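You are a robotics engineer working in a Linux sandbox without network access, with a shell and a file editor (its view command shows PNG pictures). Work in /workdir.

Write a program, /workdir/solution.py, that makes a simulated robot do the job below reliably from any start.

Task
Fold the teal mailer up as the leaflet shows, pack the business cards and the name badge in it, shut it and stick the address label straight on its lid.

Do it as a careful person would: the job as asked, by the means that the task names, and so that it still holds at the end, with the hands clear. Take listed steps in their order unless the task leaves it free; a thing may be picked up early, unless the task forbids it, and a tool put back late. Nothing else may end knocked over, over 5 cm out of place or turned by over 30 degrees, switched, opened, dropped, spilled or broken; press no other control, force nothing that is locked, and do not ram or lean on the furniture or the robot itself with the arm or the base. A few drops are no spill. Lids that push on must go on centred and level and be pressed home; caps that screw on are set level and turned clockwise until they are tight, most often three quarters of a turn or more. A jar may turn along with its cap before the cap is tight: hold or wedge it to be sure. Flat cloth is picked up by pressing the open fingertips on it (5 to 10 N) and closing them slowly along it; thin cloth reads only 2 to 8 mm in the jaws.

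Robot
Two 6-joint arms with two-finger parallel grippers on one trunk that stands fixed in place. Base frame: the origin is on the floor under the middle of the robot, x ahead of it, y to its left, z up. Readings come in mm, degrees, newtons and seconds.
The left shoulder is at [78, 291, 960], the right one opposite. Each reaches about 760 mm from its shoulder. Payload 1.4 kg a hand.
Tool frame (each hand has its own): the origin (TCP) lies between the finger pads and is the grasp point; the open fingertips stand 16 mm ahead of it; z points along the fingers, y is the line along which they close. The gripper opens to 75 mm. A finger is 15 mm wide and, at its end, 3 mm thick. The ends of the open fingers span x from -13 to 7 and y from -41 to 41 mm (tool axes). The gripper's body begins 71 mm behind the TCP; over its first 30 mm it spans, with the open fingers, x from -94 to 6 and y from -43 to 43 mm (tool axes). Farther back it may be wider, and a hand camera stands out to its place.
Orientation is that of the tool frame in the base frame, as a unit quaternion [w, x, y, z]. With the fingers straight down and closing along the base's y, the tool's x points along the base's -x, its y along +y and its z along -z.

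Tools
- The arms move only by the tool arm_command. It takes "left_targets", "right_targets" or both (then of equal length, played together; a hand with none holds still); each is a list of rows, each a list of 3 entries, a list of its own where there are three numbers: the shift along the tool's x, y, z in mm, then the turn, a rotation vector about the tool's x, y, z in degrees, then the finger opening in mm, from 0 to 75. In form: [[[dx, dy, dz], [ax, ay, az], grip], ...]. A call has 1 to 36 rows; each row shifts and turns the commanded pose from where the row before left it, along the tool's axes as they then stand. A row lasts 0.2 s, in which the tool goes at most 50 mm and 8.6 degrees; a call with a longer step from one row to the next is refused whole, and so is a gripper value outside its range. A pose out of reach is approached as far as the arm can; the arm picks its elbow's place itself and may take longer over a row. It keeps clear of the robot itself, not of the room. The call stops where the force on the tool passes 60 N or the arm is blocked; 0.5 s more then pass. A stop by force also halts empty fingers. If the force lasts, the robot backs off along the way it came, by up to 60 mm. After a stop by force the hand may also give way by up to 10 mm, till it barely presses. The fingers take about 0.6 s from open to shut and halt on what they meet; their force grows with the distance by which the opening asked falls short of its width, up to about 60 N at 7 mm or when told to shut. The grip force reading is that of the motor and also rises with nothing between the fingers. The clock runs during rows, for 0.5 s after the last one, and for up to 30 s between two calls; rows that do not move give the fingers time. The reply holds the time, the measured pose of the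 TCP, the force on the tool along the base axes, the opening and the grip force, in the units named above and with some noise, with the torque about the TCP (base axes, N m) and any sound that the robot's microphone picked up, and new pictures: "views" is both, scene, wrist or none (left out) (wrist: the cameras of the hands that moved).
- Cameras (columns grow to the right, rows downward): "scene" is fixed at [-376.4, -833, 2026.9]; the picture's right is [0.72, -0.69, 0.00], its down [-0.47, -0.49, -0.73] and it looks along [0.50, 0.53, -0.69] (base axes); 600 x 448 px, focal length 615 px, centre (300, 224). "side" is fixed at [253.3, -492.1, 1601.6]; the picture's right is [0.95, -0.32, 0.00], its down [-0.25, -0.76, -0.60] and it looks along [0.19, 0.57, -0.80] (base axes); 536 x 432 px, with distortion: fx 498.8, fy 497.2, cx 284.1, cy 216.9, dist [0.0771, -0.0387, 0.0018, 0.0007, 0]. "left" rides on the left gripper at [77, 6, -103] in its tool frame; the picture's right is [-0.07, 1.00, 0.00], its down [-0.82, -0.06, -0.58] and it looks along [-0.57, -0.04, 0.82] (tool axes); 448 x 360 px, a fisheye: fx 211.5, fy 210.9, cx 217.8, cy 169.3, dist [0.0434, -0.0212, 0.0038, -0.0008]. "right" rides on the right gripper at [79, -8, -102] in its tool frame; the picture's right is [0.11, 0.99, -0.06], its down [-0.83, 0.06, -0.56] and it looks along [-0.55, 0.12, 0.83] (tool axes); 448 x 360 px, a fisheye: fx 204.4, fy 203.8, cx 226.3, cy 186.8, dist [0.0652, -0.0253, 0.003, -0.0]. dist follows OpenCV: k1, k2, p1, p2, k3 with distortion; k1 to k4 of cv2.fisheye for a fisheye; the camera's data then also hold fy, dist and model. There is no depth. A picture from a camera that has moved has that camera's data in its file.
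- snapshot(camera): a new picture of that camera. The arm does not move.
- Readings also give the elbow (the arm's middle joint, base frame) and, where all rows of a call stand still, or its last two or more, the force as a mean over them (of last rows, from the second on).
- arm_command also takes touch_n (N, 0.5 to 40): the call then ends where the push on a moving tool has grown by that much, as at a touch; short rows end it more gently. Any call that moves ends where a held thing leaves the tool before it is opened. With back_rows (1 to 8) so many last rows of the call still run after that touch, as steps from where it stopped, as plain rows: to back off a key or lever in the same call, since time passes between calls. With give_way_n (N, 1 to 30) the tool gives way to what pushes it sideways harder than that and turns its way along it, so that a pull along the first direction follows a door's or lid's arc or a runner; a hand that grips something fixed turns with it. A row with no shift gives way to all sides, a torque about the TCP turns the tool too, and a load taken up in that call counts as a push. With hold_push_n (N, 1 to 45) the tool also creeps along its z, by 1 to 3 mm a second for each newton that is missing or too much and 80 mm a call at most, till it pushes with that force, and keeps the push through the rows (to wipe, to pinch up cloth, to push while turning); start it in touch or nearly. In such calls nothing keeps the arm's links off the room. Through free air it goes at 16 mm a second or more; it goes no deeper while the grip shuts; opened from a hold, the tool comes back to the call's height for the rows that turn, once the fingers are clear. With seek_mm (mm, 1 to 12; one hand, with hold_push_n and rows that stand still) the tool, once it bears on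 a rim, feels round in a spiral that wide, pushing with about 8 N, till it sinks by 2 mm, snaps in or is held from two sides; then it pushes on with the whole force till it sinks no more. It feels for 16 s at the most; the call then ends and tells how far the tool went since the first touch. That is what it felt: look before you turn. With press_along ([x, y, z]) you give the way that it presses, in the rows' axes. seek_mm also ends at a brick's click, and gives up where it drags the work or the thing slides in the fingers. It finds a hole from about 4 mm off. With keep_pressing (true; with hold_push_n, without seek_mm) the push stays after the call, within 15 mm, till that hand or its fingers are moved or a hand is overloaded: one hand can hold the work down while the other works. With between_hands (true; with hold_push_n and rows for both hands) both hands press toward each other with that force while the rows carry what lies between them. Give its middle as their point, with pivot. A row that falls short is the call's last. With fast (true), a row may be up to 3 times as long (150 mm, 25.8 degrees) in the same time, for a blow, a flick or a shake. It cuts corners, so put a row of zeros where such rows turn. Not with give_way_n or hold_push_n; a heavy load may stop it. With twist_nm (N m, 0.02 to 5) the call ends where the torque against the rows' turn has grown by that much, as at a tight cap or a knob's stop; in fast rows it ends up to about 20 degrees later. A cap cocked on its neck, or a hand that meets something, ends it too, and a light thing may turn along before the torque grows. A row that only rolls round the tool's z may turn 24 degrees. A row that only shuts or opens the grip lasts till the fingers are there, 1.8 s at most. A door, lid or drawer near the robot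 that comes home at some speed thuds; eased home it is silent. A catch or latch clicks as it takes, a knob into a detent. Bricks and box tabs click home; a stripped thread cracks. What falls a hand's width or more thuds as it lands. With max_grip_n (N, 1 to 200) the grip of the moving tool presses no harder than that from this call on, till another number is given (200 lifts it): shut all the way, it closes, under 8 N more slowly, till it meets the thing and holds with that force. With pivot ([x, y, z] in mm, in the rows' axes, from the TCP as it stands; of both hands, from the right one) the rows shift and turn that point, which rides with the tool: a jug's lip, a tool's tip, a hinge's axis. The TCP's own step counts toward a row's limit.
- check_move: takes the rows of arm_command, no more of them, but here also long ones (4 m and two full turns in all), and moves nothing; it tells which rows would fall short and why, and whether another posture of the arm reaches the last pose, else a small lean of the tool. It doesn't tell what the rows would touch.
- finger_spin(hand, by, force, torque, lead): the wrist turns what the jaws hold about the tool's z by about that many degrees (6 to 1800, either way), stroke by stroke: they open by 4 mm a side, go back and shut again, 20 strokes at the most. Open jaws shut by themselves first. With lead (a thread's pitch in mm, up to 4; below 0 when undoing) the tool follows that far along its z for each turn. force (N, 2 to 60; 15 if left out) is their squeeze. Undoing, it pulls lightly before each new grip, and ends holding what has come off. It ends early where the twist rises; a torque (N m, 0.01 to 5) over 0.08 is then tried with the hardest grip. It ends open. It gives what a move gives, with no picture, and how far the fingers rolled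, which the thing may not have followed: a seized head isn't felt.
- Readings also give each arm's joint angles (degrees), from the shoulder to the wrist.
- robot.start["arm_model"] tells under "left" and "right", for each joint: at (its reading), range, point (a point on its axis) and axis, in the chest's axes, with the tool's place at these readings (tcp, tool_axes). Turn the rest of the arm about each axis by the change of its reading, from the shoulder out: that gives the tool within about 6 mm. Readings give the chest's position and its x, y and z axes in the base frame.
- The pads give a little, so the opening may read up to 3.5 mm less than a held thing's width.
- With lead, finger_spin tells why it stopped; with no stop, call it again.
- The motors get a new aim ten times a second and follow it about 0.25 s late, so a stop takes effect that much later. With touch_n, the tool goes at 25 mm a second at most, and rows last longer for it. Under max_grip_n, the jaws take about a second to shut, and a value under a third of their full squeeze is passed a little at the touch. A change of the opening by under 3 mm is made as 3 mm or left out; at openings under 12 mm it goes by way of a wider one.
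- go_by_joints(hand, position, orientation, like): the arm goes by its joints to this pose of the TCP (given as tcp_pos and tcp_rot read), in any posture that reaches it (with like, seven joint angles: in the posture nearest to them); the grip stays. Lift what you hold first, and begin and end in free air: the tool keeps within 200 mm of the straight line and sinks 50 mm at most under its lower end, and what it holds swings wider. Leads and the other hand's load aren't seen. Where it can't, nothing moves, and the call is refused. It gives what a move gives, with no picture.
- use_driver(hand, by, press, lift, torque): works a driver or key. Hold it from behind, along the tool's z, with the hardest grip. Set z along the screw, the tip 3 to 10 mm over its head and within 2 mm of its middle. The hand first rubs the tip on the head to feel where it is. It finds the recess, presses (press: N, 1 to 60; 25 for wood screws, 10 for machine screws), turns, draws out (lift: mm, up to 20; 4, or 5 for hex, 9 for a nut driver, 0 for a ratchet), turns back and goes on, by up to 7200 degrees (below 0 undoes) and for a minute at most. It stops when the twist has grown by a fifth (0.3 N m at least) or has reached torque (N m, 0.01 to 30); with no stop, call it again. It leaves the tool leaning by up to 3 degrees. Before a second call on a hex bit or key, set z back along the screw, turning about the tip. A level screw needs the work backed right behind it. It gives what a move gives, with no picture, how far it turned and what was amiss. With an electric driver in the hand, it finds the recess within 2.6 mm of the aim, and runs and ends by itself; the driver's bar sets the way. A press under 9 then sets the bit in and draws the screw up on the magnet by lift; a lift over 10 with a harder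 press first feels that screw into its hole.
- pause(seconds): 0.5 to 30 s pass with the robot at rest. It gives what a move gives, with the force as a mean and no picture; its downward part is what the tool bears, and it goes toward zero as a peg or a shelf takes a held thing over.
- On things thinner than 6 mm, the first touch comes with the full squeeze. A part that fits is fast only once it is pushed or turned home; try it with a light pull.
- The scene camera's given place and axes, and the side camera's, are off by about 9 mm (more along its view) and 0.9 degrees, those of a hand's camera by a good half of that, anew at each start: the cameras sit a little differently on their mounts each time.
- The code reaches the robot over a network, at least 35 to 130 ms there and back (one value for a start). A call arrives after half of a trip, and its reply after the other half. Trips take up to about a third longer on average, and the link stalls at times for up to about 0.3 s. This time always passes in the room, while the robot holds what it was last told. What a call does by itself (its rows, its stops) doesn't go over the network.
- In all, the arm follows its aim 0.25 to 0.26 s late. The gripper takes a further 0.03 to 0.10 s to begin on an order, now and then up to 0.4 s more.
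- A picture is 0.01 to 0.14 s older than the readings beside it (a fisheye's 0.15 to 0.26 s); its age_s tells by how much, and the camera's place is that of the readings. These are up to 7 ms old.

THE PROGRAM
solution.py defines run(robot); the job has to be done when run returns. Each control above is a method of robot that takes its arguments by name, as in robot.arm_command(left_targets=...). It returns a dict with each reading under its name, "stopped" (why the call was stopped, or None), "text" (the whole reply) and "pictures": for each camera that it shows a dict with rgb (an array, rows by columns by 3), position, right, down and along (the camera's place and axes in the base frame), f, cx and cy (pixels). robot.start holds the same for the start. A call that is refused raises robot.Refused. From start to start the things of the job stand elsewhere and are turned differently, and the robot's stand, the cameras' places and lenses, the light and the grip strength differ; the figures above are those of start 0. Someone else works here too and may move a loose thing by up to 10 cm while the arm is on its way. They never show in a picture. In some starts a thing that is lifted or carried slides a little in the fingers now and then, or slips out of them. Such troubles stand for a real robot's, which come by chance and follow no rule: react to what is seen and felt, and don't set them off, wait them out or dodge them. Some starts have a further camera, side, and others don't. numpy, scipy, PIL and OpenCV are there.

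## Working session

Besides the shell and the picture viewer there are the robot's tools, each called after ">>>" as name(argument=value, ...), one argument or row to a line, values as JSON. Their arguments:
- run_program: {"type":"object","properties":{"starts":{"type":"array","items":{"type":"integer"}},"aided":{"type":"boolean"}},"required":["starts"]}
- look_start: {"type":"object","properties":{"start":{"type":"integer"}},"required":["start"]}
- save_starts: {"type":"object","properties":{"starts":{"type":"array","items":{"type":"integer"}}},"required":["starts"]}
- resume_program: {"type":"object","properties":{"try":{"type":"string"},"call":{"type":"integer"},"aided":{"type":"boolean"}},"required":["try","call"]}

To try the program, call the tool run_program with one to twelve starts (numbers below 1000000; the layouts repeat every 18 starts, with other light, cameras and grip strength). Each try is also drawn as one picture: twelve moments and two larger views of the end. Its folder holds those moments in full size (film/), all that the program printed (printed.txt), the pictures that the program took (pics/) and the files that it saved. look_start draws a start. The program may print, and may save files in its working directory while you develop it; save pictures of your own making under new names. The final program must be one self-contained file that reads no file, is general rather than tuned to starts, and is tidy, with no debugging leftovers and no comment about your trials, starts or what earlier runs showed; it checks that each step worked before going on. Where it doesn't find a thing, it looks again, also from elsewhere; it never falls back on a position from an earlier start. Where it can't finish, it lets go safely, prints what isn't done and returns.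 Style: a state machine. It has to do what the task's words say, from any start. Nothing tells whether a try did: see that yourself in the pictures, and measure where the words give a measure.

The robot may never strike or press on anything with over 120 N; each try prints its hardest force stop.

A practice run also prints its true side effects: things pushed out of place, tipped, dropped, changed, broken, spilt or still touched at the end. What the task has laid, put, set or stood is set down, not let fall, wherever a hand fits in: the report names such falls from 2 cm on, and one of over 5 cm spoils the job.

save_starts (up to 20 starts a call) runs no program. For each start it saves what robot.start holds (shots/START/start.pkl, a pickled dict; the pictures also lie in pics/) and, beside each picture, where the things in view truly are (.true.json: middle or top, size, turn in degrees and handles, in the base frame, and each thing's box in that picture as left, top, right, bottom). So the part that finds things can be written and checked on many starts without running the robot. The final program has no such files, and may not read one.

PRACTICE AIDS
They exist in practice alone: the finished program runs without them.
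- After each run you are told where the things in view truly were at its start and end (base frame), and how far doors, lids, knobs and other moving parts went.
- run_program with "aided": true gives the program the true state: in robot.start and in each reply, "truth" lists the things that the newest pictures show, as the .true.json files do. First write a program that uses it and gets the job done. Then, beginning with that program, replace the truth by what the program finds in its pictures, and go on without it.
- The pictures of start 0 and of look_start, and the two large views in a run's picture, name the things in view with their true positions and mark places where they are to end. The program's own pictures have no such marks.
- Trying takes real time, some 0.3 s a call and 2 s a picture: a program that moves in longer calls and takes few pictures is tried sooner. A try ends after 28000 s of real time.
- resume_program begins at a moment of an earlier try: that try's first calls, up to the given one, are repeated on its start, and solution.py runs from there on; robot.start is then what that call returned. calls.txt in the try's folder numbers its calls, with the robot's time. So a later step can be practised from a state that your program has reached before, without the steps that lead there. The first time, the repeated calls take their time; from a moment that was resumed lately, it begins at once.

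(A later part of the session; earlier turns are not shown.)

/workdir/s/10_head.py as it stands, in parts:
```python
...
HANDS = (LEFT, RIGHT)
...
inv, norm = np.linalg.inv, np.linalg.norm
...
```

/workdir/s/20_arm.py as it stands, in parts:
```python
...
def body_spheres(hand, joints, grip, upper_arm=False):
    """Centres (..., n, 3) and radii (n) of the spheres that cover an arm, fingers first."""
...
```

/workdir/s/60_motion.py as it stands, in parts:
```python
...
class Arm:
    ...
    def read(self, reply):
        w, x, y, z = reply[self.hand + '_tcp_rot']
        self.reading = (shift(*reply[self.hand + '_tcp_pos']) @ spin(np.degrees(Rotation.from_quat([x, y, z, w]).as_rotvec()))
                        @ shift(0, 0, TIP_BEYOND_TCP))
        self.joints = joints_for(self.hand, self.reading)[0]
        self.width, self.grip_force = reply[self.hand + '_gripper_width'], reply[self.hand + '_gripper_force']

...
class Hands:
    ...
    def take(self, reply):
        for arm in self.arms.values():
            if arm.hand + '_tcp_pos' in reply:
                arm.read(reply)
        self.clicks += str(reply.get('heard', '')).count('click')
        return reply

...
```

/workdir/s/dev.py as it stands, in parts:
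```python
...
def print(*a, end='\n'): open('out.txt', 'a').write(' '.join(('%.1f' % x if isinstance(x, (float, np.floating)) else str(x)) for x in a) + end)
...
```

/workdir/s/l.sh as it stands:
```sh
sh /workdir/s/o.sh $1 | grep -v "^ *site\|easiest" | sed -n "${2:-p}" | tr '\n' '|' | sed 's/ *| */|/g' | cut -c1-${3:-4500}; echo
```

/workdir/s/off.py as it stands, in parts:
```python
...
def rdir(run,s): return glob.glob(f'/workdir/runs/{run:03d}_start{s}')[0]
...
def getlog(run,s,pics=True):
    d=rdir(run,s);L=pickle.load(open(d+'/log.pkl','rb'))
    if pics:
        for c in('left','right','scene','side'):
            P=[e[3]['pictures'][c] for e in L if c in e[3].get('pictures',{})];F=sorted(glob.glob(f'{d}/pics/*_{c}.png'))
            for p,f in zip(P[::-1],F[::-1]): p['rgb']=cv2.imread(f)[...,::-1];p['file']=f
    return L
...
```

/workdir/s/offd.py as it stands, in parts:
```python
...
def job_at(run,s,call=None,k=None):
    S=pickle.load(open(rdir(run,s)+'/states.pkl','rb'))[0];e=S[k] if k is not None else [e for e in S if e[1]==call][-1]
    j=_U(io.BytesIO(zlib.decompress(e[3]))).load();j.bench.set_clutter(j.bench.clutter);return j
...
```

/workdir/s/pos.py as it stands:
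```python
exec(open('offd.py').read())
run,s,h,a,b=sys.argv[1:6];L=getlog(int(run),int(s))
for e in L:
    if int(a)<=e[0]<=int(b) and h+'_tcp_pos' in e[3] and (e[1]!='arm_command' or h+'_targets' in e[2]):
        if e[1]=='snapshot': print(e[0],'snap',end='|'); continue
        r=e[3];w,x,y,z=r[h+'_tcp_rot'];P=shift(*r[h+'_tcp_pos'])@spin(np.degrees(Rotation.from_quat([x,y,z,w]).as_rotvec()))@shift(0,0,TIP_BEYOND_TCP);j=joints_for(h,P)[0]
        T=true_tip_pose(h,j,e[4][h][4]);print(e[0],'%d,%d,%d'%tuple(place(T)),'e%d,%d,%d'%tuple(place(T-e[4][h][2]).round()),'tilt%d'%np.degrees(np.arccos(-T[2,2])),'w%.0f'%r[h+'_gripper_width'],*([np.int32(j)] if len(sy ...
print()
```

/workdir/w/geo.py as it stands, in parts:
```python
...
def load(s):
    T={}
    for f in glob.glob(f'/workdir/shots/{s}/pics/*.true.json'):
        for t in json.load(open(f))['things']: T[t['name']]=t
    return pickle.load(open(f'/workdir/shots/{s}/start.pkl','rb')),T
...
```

>>> resume_program(
  try="099_start17",
  call=162,
  aided=true,
)

```text
start 17: the program ran to its end; ended at 298 s after 30 calls; force stops 0; side effects: post box is still touched; post box back is still touched; picture: runs/100_start17/film.png
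truly, at the start (base frame, mm): teal mailer middle [468.0, -237.0, 748.0], turned -114.0 degrees; business cards middle [374.0, -532.0, 756.0], turned 155.0 degrees; teal mailer inside top [472.0, -239.0, 749.0], turned -114.0 degrees; name badge middle [618.0, -514.0, 755.0], turned 102.0 degrees; address label middle [693.0, 33.0, 822.0], turned -90.0 degrees; name slat middle [343.0, -700.0, 764.0], turned -105.0 degrees; teal mailer left front ear middle [443.0, -92.0, 748.0], turned to -0.0 degrees (shut 90.0, open 0.0); name slat middle [380.0, -710.0, 764.0], turned -105.0 degrees; name slat middle [416.0, -719.0, 764.0], turned -105.0 degrees; teal mailer front wall middle [392.0, -203.0, 748.0], turned to 0.0 degrees (shut 90.0, open 0.0); slat holder middle [434.0, -724.0, 754.0], turned -105.0 degrees; teal mailer left outer wall middle [521.0, -119.0, 748.0], turned to 0.0 degrees (shut 90.0, open 0.0); teal mailer left wall top middle [534.0, -90.0, 748.0], turned to 0.0 degrees (shut 90.0, open 0.0); name slat middle [453.0, -729.0, 764.0], turned -105.0 degrees; teal mailer left inner wall middle [547.0, -62.0, 748.0], turned to 0.0 degrees (shut 90.0, open 0.0); teal mailer right inner wall middle [389.0, -413.0, 748.0], turned to 0.0 degrees (shut 90.0, open 0.0)
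truly, at the end (base frame, mm): teal mailer middle [441.0, -136.0, 749.0], turned -100.0 degrees; business cards middle [374.0, -532.0, 756.0], turned 155.0 degrees; teal mailer inside top [445.0, -137.0, 750.0], turned -100.0 degrees; name badge middle [618.0, -514.0, 755.0], turned 102.0 degrees; address label middle [693.0, 33.0, 822.0], turned -90.0 degrees; teal mailer back wall middle [524.0, -151.0, 748.0], turned to 1.3 degrees (shut 90.0, open 0.0); teal mailer front wall middle [359.0, -121.0, 744.0], turned to -12.9 degrees (shut 90.0, open 0.0); teal mailer right front ear middle [339.0, -242.0, 745.0], turned to 1.4 degrees (shut 90.0, open 0.0); teal mailer right outer wall middle [418.0, -264.0, 749.0], turned to 0.1 degrees (shut 90.0, open 0.0); teal mailer left back ear middle [544.0, -30.0, 748.0], turned to 1.4 degrees (shut 90.0, open 0.0); teal mailer left outer wall middle [464.0, -8.0, 749.0], turned to 0.6 degrees (shut 90.0, open 0.0); teal mailer lid middle [605.0, -165.0, 748.0], turned to 0.0 degrees (shut 90.0, open 0.0); teal mailer right wall top middle [413.0, -295.0, 749.0], turned to 0.0 degrees (shut 90.0, open 0.0); teal mailer right back ear middle [501.0, -271.0, 748.0], turned to 0.0 degrees (shut 90.0, open 0.0); teal mailer left wall top middle [470.0, 23.0, 750.0], turned to 0.0 degrees (shut 90.0, open 0.0); teal mailer left front ear middle [382.0, -1.0, 745.0], turned to 0.0 degrees (shut 90.0, open 0.0)
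truly, parts that move: teal mailer left front ear turns from 90 (shut) to 0 (open) degrees: -0 at the start, -0 to -0 on the way, 0 at the end; teal mailer front wall turns from 90 (shut) to 0 (open) degrees: 0 at the start, -31.2 to 0 on the way, -12.9 at the end; teal mailer left outer wall turns from 90 (shut) to 0 (open) degrees: 0 at the start, 0 to 1.7 on the way, 0.6 at the end; teal mailer left wall top turns from 90 (shut) to 0 (open) degrees: 0 at the start, 0 to 0 on the way, 0 at the end; teal mailer left inner wall turns from 90 (shut) to 0 (open) degrees: 0 at the start, 0 to 0 on the way, 0 at the end; teal mailer right inner wall turns from 90 (shut) to 0 (open) degrees: 0 at the start, 0 to 0 on the way, 0 at the end; teal mailer right front ear turns from 90 (shut) to 0 (open) degrees: -0 at the start, -0 to 2.4 on the way, 1.4 at the end; teal mailer right wall top turns from 90 (shut) to 0 (open) degrees: 0 at the start, 0 to 0 on the way, 0 at the end
```

```bash
cd /workdir/s && cat o.sh; sh l.sh 100_17 p 1500
```

```text
# o.sh run [lines] : compact logs
for d in /workdir/runs/$(printf %03d ${1%%_*})_start$(echo $1 | grep _ | cut -d_ -f2 | grep . || echo '*'); do echo "== ${d##*/}"; grep -v "leans {'.': 0\(, '.': 0\)*}" $d/out.txt | grep -v "${3:-zzzz}" | sed -n "${2:-p}" | cut -c1-170 | sed 's/  */ /g;s/\. / /g;s/\.\]/]/g' ; done
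== 100_start17|#162 t274 lay_out_blank|leans {'r': 0, 'l': -6}|.168 l e2,3,5 w52.2 M-1,0/0/0|.171 l e-2,-4,-7 w52.2 M-1,0/0/0|.177 r e2,0,0 w74.2 M-1,-2/-1/2 fr=-31|.180 r e2,2,1 w74.8 M0,-3/-1/3 fr=-27|.183 r e-7,25,13 w50.8 M0,-3/-1/1 fr=-13|.186 r e-3,17,6 w19.5 M0,-3/-1/1 fr=-13|.189 r e1,2,-1 w0.0 M0,-3/-1/1 fr=-13|.192 r e1,2,-1 w0.0 M0,-3/-1/1 fr=-13|lay_out_blank: the right hand does not hold what it should|#192 t298 lay_out_blank|#192 t298 real 27 cpu 1|
```

```bash
cd /workdir/s && sed -n '/#221 .* fold_front/,/~#240/p' ../runs/099_start3/out.txt | cut -c1-130 | sed 's/  */ /g'; python3 pos.py 99 3 right 222 238 j; python3 pos.py 99 3 left 222 232 j;  python3 - <<'EOF'
exec(open('offd.py').read())
L=getlog(99,3)
for e in L:
    if 225<=e[0]<=229: print(e[0],list(e[2]),{k:v for k,v in e[3].items() if 'reach' in k or k=='stopped' and v})
EOF
```

```text
#221 t422 fold_front
 site 0 [ 380.9 -116.9 753.6] -75.5 0.0 [0. 2.]
 leans {'r': 0, 'l': 0}
 !#226 left hand out of reach, approached as far as the arm can: row 4 (row 4: the arm would meet the other arm; shor
fold_front: a pose was out of reach
#226 t434 fold_front
 !#227 right hand out of reach, approached as far as the arm can: row 1 (row 1: the arm would meet the other arm; sho
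fold_front: a pose was out of reach
#227 t434 fold_front
 T 359,-166,754/-73 
 T 359,-166,754/-73 
 site 0 [395. 0. 753.6] -90.0 10.0 
 easiest 0 30 28.1
 rake 11.0 [ 576.1 -266.3 768.4] 14.9 -57.0
 ~#240 name badge [ 596 -273 760] -164 0
222 454,-96,823 e1,1,0 tilt38 w60 [ 17  41  82  52  52 -88]|223 453,-98,821 e0,0,-2 tilt38 w60 [ 17  41  83  52  52 -88]|224 453,-98,821 e0,-1,-2 tilt38 w60 [ 17  41  83  52  52 -88]|225 449,-100,753 e-4,-2,-1 tilt37 w60 [ 17  48  88  41  52 -88]|227 449,-100,753 e-8,28,-52 tilt38 w60 [ 17  48  87  42  52 -88]|228 432,-142,761 e-24,-14,-44 tilt33 w60 [ 14  48  84  54  58 -92]|229 413,-228,914 e-17,2,-44 tilt12 w75 [  6  34  72  76  78 -10]|233 393,-268,913 e-16,1,-33 tilt13 w75 [ 0 29 80 74 78 -7]|238 527,-245,772 e-39,-25,-65 tilt31 w75 [ 22  62  63  56 122 -65]|
226 356,-73,921 e70,41,89 tilt30 w0 [ 55  24  87  35  95 -19]|230 392,-49,952 e-1,1,3 tilt31 w75 [ 53  23  84  40  98 -43]|
225 ['max_grip_n', 'right_targets'] {}
226 ['max_grip_n', 'left_targets'] {'left hand out of reach, approached as far as the arm can': 'row 4 (row 4: the arm would meet the other arm; short by 5.0 mm and 0.0 degrees)'}
227 ['max_grip_n', 'right_targets'] {'right hand out of reach, approached as far as the arm can': 'row 1 (row 1: the arm would meet the other arm; short by 11.0 mm and 2.0 degrees)'}
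228 ['max_grip_n', 'right_targets'] {}
229 ['max_grip_n', 'right_targets'] {}
```

```bash
cd /workdir/s && sed -n '/^def body_spheres/,$p' 20_arm.py; grep -n "HAND_SPH" -A4 20_arm.py | head -8; cat > /tmp/t.py <<'EOF'
exec(open('offd.py').read())
for run,s in ((99,3),(99,1),(99,14),(98,0),(98,16),(98,12),(99,4),(99,9)):
    L=pickle.load(open(rdir(run,s)+'/log.pkl','rb'));j=job_at(run,s,k=1);G=[]
    for e in L[145:]:
        j.hands.take(e[3])
        if e[1]!='arm_command': continue
        (a,ra),(b,rb)=[body_spheres(h,j.hands[h].joints,j.hands[h].width,True) for h in HANDS]
        D=norm(a[:,None]-b,axis=-1)-ra[:,None]-rb;G.append((int(D.min()),e[0],*map(int,np.unravel_index(D.argmin(),D.shape))))
    print(s,sorted(G)[:4],[g for g in G if g[1]==226 and s==3])
EOF
python3 /tmp/t.py
```

```text
def body_spheres(hand, joints, grip, upper_arm=False):
    """Centres (..., n, 3) and radii (n) of the spheres that cover an arm, fingers first."""
    frames = link_frames(hand, joints)
    tip, half = frames[..., 6, :, :], np.asarray(grip) / 2
    parts = [(tip @ shift(0, half, 0), FINGER_SPHERES), (tip @ shift(0, -half, 0), FINGER_SPHERES * [1, -1, 1, 1]),
             (tip, HAND_SPHERES)] + [(frames[..., link, :, :], balls) for link, balls in LINK_SPHERES.items()]
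    if upper_arm:
        parts.append((frames[..., 1, :, :], UPPER_ARM_SPHERES))
    return (np.concatenate([carry(frame, balls[:, :3]) for frame, balls in parts], -2),
            np.concatenate([balls[:, 3] for _, balls in parts]))


def sphere_gap(first, second):
    """The least gap between two sets of spheres."""
    (a, a_radii), (b, b_radii) = first, second
    squares = (a * a).sum(-1)[..., None] + (b * b).sum(-1)[..., None, :] - 2 * a @ np.swapaxes(b, -1, -2)
    return (np.sqrt(np.maximum(squares, 0)) - a_radii[:, None] - b_radii).min((-1, -2))


21:HAND_SPHERES = np.array([(-44, 0, z, 30) for z in (-116, -150, -185)]
22-                        + [(x, y, -89, 15) for x in (-80, -43, -6) for y in (-36, 0, 36)]
23-                        + [(-78, 0, -111, 16), (5, 0, -138, 9), (40, 0, -138, 9), (86, 0, -136, 20)], float)
24-LINK_SPHERES = {3: np.array([(-45, 0, 66, 42), (-65, 0, 66, 42), (0, 0, 0, 48), (-50, 0, 20, 36)], float),
25-                2: np.array([(0, 0, z, 42) for z in (0, 50, 100, 150, 200)], float)}
--
97:             (tip, HAND_SPHERES)] + [(frames[..., link, :, :], balls) for link, balls in LINK_SPHERES.items()]
98-    if upper_arm:
3 [(9, 210, 6, 8), (25, 212, 25, 8), (26, 211, 37, 43), (34, 226, 9, 43)] [(34, 226, 9, 43)]
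1 [(-13, 508, 19, 23), (-8, 187, 6, 8), (10, 188, 28, 25), (13, 189, 37, 25)] []
14 [(6, 162, 6, 8), (6, 163, 6, 8), (6, 164, 6, 8), (22, 592, 6, 31)] []
0 [(8, 256, 6, 8), (9, 257, 6, 8), (22, 565, 19, 19), (24, 258, 28, 25)] []
16 [(-7, 503, 23, 19), (5, 187, 6, 9), (22, 533, 38, 19), (24, 189, 28, 8)] []
12 [(1, 556, 23, 19), (4, 190, 6, 8), (6, 189, 6, 8), (19, 209, 28, 9)] []
4 [(8, 197, 6, 8), (8, 198, 6, 8), (20, 225, 28, 9), (22, 224, 28, 9)] []
9 [(1, 176, 6, 8), (1, 177, 6, 8), (2, 178, 6, 8), (23, 179, 28, 25)] []
```

```bash
cd /workdir/s; wc -l *.py | tail -40; cat 60_motion.py
```

```text
   139 10_head.py
   110 20_arm.py
   131 30_mailer.py
   293 40_vision.py
   105 42_things.py
    57 45_calib.py
    51 50_bench.py
    41 52_map.py
   305 60_motion.py
   177 65_eyes.py
   286 70_moves.py
    75 72_handling.py
    92 74_worker.py
   112 76_shove.py
   440 80_job.py
     7 a.py
    25 chk.py
    24 ct.py
   117 dev.py
    25 dry.py
     8 ed.py
    14 gp.py
    12 mkdata.py
    47 mock.py
    47 off.py
    29 offd.py
     8 pos.py
    15 sh.py
    13 tk.py
    10 tr.py
     7 tv.py
     9 und.py
     9 x.py
  2840 total
# -------------------------------------------------------------------------------------- moving

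Way = namedtuple('Way', 'pose grip force speed', defaults=(0.0, (0, 0, 0), 12.0))
Way.__doc__ = """A waypoint: fingertip pose, opening, force to exert, and mm a row on the way there."""
ROW_SHIFT, ROW_TURN, CALL_ROWS = 48.0, 8.3, 36
FULL_SQUEEZE, GENTLE_SQUEEZE = 200, 12


class Arm:
    """One arm: what it was told, what it reads, and how its readings differ from the truth."""

    def __init__(self, hand, reply):
        self.hand = hand
        self.errors = ERROR_MEAN.copy()
        self.white = white_of(reply['pictures'][hand]['rgb'])
        self.squeeze = FULL_SQUEEZE
        self.load = None                        # the thing held, posed in the fingertips' frame
        self.read(reply)
        self.camera = Camera(reply['pictures'][hand])
        self.mount = inv(self.reading) @ self.camera.told_pose
        self.aim = Way(self.pose, WIDE_OPEN)
        self.restart()

    def read(self, reply):
        w, x, y, z = reply[self.hand + '_tcp_rot']
        self.reading = (shift(*reply[self.hand + '_tcp_pos']) @ spin(np.degrees(Rotation.from_quat([x, y, z, w]).as_rotvec()))
                        @ shift(0, 0, TIP_BEYOND_TCP))
        self.joints = joints_for(self.hand, self.reading)[0]
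        self.width, self.grip_force = reply[self.hand + '_gripper_width'], reply[self.hand + '_gripper_force']

    def restart(self, command=None):
        """Takes the measured pose as the commanded one, as the robot does after a stop."""
        self.command = self.reading if command is None else command
        self.wanted, self.lead = self.joints, np.zeros(6)
        self.aim = Way(self.pose, self.aim.grip)

    @property
    def pose(self):
        return true_tip_pose(self.hand, self.joints, self.errors)

    def held(self):
        """The thing held, posed in the base frame."""
        return self.load._replace(pose=self.pose @ self.load.pose)

    def has_lost_item(self):
        return self.load is not None and self.width < 10

    def joints_to_reach(self, poses):
        """The motor angles at which the fingertips truly are at these poses."""
        joints = joints_for(self.hand, poses)[0]
        for _ in range(3):
            nominal = tip_pose(self.hand, joints) @ inv(true_tip_pose(self.hand, joints, self.errors)) @ poses
            joints = joints_for(self.hand, nominal)[0]
        return joints

    def view(self, picture):
        view = View(picture, self.white)
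        view.hand, view.joints, view.reading = self.hand, self.joints, self.reading
        self.correct(view)
        return view

    def correct(self, view):
        view.pose = true_camera_pose(self.hand, view.joints, view.told_pose, self.errors)

    def spheres(self, joints, grip, upper_arm=False):
        """The spheres that cover the arm and what it holds."""
        centres, radii = body_spheres(self.hand, joints, grip, upper_arm)
        if self.load is None:
            return centres, radii
        return np.concatenate([centres, carry(tip_pose(self.hand, joints), self.load.corners())], -2), np.r_[radii, [10] * 8]

    def commands(self, ways):
        """Poses to command for these row-sized steps, led ahead for friction and for the force."""
        joints = self.joints_to_reach(np.array([way.pose for way in ways]))
        frames = link_frames(self.hand, joints)
        torques = joint_torques(self.hand, frames, place(frames[:, 6]), [way.force for way in ways])
        led = joints + torques / JOINT_STIFFNESS
        for row, wanted in zip(led, joints):
            change = wanted - self.wanted
            self.lead = self.lead + np.clip(np.sign(change) * JOINT_DRAG - self.lead, -np.abs(change), np.abs(change))
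            self.wanted = wanted
            row += self.lead
        self.aim = ways[-1]
        return tip_pose(self.hand, np.clip(led, JOINT_LOW + 0.7, JOINT_HIGH - 0.7))

    def force_to_move(self, offset):
        """The force at the fingertips that makes the soft joints give by this much."""
        frames = link_frames(self.hand, self.joints)
        levers = joint_torques(self.hand, frames, place(frames[6]), np.eye(3))
        return np.linalg.solve(1000 * np.radians(levers / JOINT_STIFFNESS) @ levers.T + np.eye(3), offset)

    def row_toward(self, pose, grip):
        """One row that goes as far toward a commanded pose as a row may, and whether it arrives."""
        tcp = shift(0, 0, -TIP_BEYOND_TCP)
        step = inv(self.command @ tcp) @ pose @ tcp
        offset, rotvec = place(step), rotvec_of(step)
        excess = max(1.0, norm(offset) / ROW_SHIFT, norm(rotvec) / ROW_TURN)
        self.command = self.command @ tcp @ shift(*offset / excess) @ spin(rotvec / excess) @ inv(tcp)
        return [(offset / excess).tolist(), (rotvec / excess).tolist(), float(np.clip(grip, 0, WIDE_OPEN))], excess == 1


def in_rows(starts, plans):
    """Cuts the hands' waypoints into steps of one row each, in step with each other."""
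    steps = {hand: [] for hand in plans}
    last = dict(starts)
    for ways in zip(*plans.values()):
        legs = [(last[hand], way) for hand, way in zip(plans, ways)]
        count = 1
        for a, b in legs:
            distance, angle = apart(a.pose, b.pose)
            count = max(count, distance / b.speed, angle / min(7.5, 0.6 * b.speed), norm(np.subtract(a.force, b.force)) / 3)
        fractions = np.linspace(0, 1, int(np.ceil(count - 1e-6)) + 1)[1:]
        for hand, (a, b) in zip(plans, legs):
            steps[hand] += [Way(pose, b.grip, a.force + part * np.subtract(b.force, a.force))
                            for pose, part in zip(blend(a.pose, b.pose, fractions), fractions)]
            last[hand] = b
    return steps


def lookout(hand, x, y, height):
    out = np.array([x - SHOULDER[hand][X], y - SHOULDER[hand][Y], 0])
    return shift(x, y, height) @ facing(-UP + unit(out) * (norm(out) - 220) / 400, -out)


class Hands:
    """Both arms, moved in true fingertip poses and kept clear of what the bench model holds."""

    def __init__(self, robot, bench):
        self.robot, self.bench = robot, bench
        self.arms = {hand: Arm(hand, robot.start) for hand in HANDS}
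        self.random = np.random.default_rng(0)
        self.clicks = 0

    def __getitem__(self, hand):
        return self.arms[hand]

    def take(self, reply):
        for arm in self.arms.values():
            if arm.hand + '_tcp_pos' in reply:
                arm.read(reply)
        self.clicks += str(reply.get('heard', '')).count('click')
        return reply

    def look(self, hand):
        return self[hand].view(self.take(self.robot.snapshot(camera=hand))['pictures'][hand])

    def wait(self, seconds):
        self.take(self.robot.pause(seconds=seconds))

    def play(self, steps):
        """Sends row-sized steps in one call; tells how many of them were done."""
        before = {hand: self[hand].command for hand in steps}
        commands = {hand: self[hand].commands(ways) for hand, ways in steps.items()}
        rows, origins = {hand: [] for hand in steps}, []
        done = 0
        while done < len(next(iter(steps.values()))) and len(origins) < CALL_ROWS:
            arrived = True
            for hand, ways in steps.items():
                row, there = self[hand].row_toward(commands[hand][done], ways[done].grip)
                rows[hand].append(row)
                arrived &= there
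            origins.append(done)
            done += arrived
        try:
            reply = self.take(self.robot.arm_command(max_grip_n=min(self[hand].squeeze for hand in rows),
                                                     **{hand + '_targets': rows[hand] for hand in rows}))
        except self.robot.Refused as refusal:
            for hand, command in before.items():
                self[hand].restart(command)
            raise Setback(f'a move was refused: {refusal}') from refusal
        short = [hand for hand in steps if any(key.startswith(hand) and 'reach' in key for key in reply)]
        if not reply['stopped'] and not short:
            return done
        for hand in HANDS if reply['stopped'] else short:
            self[hand].restart()
        if 'left the tool' not in str(reply['stopped']):
            raise Setback(reply['stopped'] or 'a pose was out of reach')
        if self[RIGHT].has_lost_item():
            raise Setback(f'the {self[RIGHT].load.name} slipped')
        row = [int(word) for word in reply['stopped'].split() if word.isdigit()] + [1]
        return origins[min(row[0], len(origins)) - 1] + 1

    def together(self, plans):
        """Moves the hands through their waypoints, of which each has equally many."""
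        steps = in_rows({hand: self[hand].aim for hand in plans}, plans)
        while any(steps.values()):
            done = self.play({hand: ways[:CALL_ROWS] for hand, ways in steps.items()})
            steps = {hand: ways[done:] for hand, ways in steps.items()}

    def follow(self, hand, ways):
        self.together({hand: ways})

    def settle(self, hand, tolerance=1.5):
        """Leads the command on, in free air, till the hand has really arrived."""
        arm = self[hand]
        for _ in range(2):
            if apart(arm.pose, arm.aim.pose)[0] < tolerance:
                return
            arm.lead = np.clip(arm.lead + 0.8 * (arm.wanted - arm.joints), -1.5, 1.5)
            self.follow(hand, [arm.aim])

    def press_on(self, hand):
        """Leads a pushing hand on by what it lags behind its aim."""
        arm = self[hand]
        goal, push = arm.aim.pose, unit(arm.aim.force)
        for _ in range(3):
            lag = min(place(goal - arm.pose) @ push, 12)
            if lag < 1.2:
                return
            self.follow(hand, [arm.aim._replace(pose=shift(*lag * push) @ arm.aim.pose, speed=5)])

    def steer(self, hand, ways, most):
        """Goes from waypoint to waypoint against a light load, adding what force it takes to pass through them."""
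        arm = self[hand]
        extra = np.subtract(arm.aim.force, ways[0].force, dtype=float)
        for way in ways:
            for _ in range(3):
                self.follow(hand, [way._replace(force=way.force + extra)])
                lag = place(way.pose - arm.pose)
                extra += arm.force_to_move(lag * max(0, 1 - 1.5 / norm(lag)))
                extra /= max(1, norm(extra) / most)
                if norm(lag) < 4.5:
                    break
            if norm(lag) > 16:
                raise Setback(f'something holds the {hand} hand back')

    def let_go(self, hand, slack):
        """Halves a hand's push and squeeze without moving it, opens the jaws, and ends the push."""
        arm = self[hand]
        here, opening = arm.pose, min(arm.width + slack, WIDE_OPEN)
        eased = Way(blend(arm.aim.pose, here, [0.55])[0], max(arm.width - 3.2, arm.aim.grip), 0.5 * np.array(arm.aim.force))
        self.follow(hand, [eased] * 2 + [eased._replace(grip=opening)] * 3 + [Way(here, opening)])

    def clearance(self, hand, joints, grip):
        """The least gap between an arm at these angles and anything else."""
        other = self[OTHER[hand]]
        spheres = self[hand].spheres(joints, grip)
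        return np.minimum(self.bench.clearance(*spheres),
                          sphere_gap(spheres, other.spheres(joints_for(other.hand, other.pose)[0], other.width, True)))

    def route(self, hand, goal, grip, margin):
        """A clear way through joint space to a pose, as a list of joint angles, or None."""
        ends = np.array([self[hand].aim.pose, goal])
        count = 260
        vias = blend(*ends, np.clip(self.random.uniform(-0.3, 1.3, count), 0, 1))
        vias[:, :3, 3] += (self.random.normal([-20, -30 * SIDE[hand], 70], 70, (count, 3))
                           * self.random.uniform(0.2, 1.6, (count, 1)))
        backed = [pose for d in (25, 60, 110) for end in ends for pose in (shift(0, 0, d) @ end, end @ shift(0, 0, -d))]
        nodes, reach = joints_for(hand, np.concatenate([ends, backed, vias]))
        gaps = self.clearance(hand, nodes, grip)

        def is_clear(joints):
            away = norm(place(tip_pose(hand, joints))[:, None] - place(ends), axis=-1)
            return self.clearance(hand, joints, grip) > np.minimum((gaps[:2] - 3 + 0.2 * away).min(1), margin)

        nodes = nodes[(is_clear(nodes) & (reach > 7)) | (np.arange(len(nodes)) < 2)]
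        tips = place(tip_pose(hand, nodes))
        lengths = norm(tips[:, None] - tips, axis=-1) + 2 * np.abs(nodes[:, None] - nodes).max(-1)
        costs, checked = lengths + 60, set()
        for _ in range(500):
            total, before = csgraph.dijkstra(costs, indices=0, return_predecessors=True)
            if np.isinf(total[1]):
                break
            chain = [1]
            while chain[0]:
                chain.insert(0, before[chain[0]])
            for a, b in zip(chain, chain[1:]):
                if (a, b) not in checked and not is_clear(np.linspace(nodes[a], nodes[b], int(lengths[a, b] / 14) + 3)).all():
                    costs[a, b] = costs[b, a] = np.inf
                    costs[:, [node for node in (a, b) if node > 1]] += 12
                    break
                checked.add((a, b))
            else:
                return nodes[chain]
        return None

    def go(self, hand, pose, grip=None, speed=36.0):
        """Takes a hand through free air to a pose."""
        grip = self[hand].aim.grip if grip is None else grip
        if joints_for(hand, pose)[1] < -3:
            raise Setback('a pose is out of reach')
        for margin in (22, 12, 6):
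            route = self.route(hand, pose, grip, margin)
            if route is not None:
                break
        else:
            raise Setback('there is no clear way')
        poses = tip_pose(hand, np.vstack([np.linspace(a, b, 120) for a, b in zip(route, route[1:])]))
        steps = inv(poses[:-1]) @ poses[1:]
        effort = np.r_[0, np.cumsum(np.maximum(norm(place(steps), axis=1) / speed, norm(rotvec_of(steps), axis=1) / 7.2))]
        paces = np.r_[0.35, 0.7, np.ones(int(effort[-1])), 0.6, 0.3, 0.1]
        marks = np.searchsorted(effort, np.cumsum(paces)[:-1] / paces.sum() * effort[-1])
        self.follow(hand, [Way(step, grip, speed=ROW_SHIFT) for step in list(poses[marks]) + [pose]])

    def park(self, hand):
        self.go(hand, lookout(hand, 300, -380 * SIDE[hand], 1020))

    def make_way(self, hand, poses):
        """Parks the other hand if it is in the way of these poses."""
        other = self[OTHER[hand]]
        spheres = self[hand].spheres(joints_for(hand, poses)[0], WIDE_OPEN / 2, True)
        if sphere_gap(spheres, other.spheres(other.joints, other.width, True)).min() < 25:
            self.park(other.hand)
```

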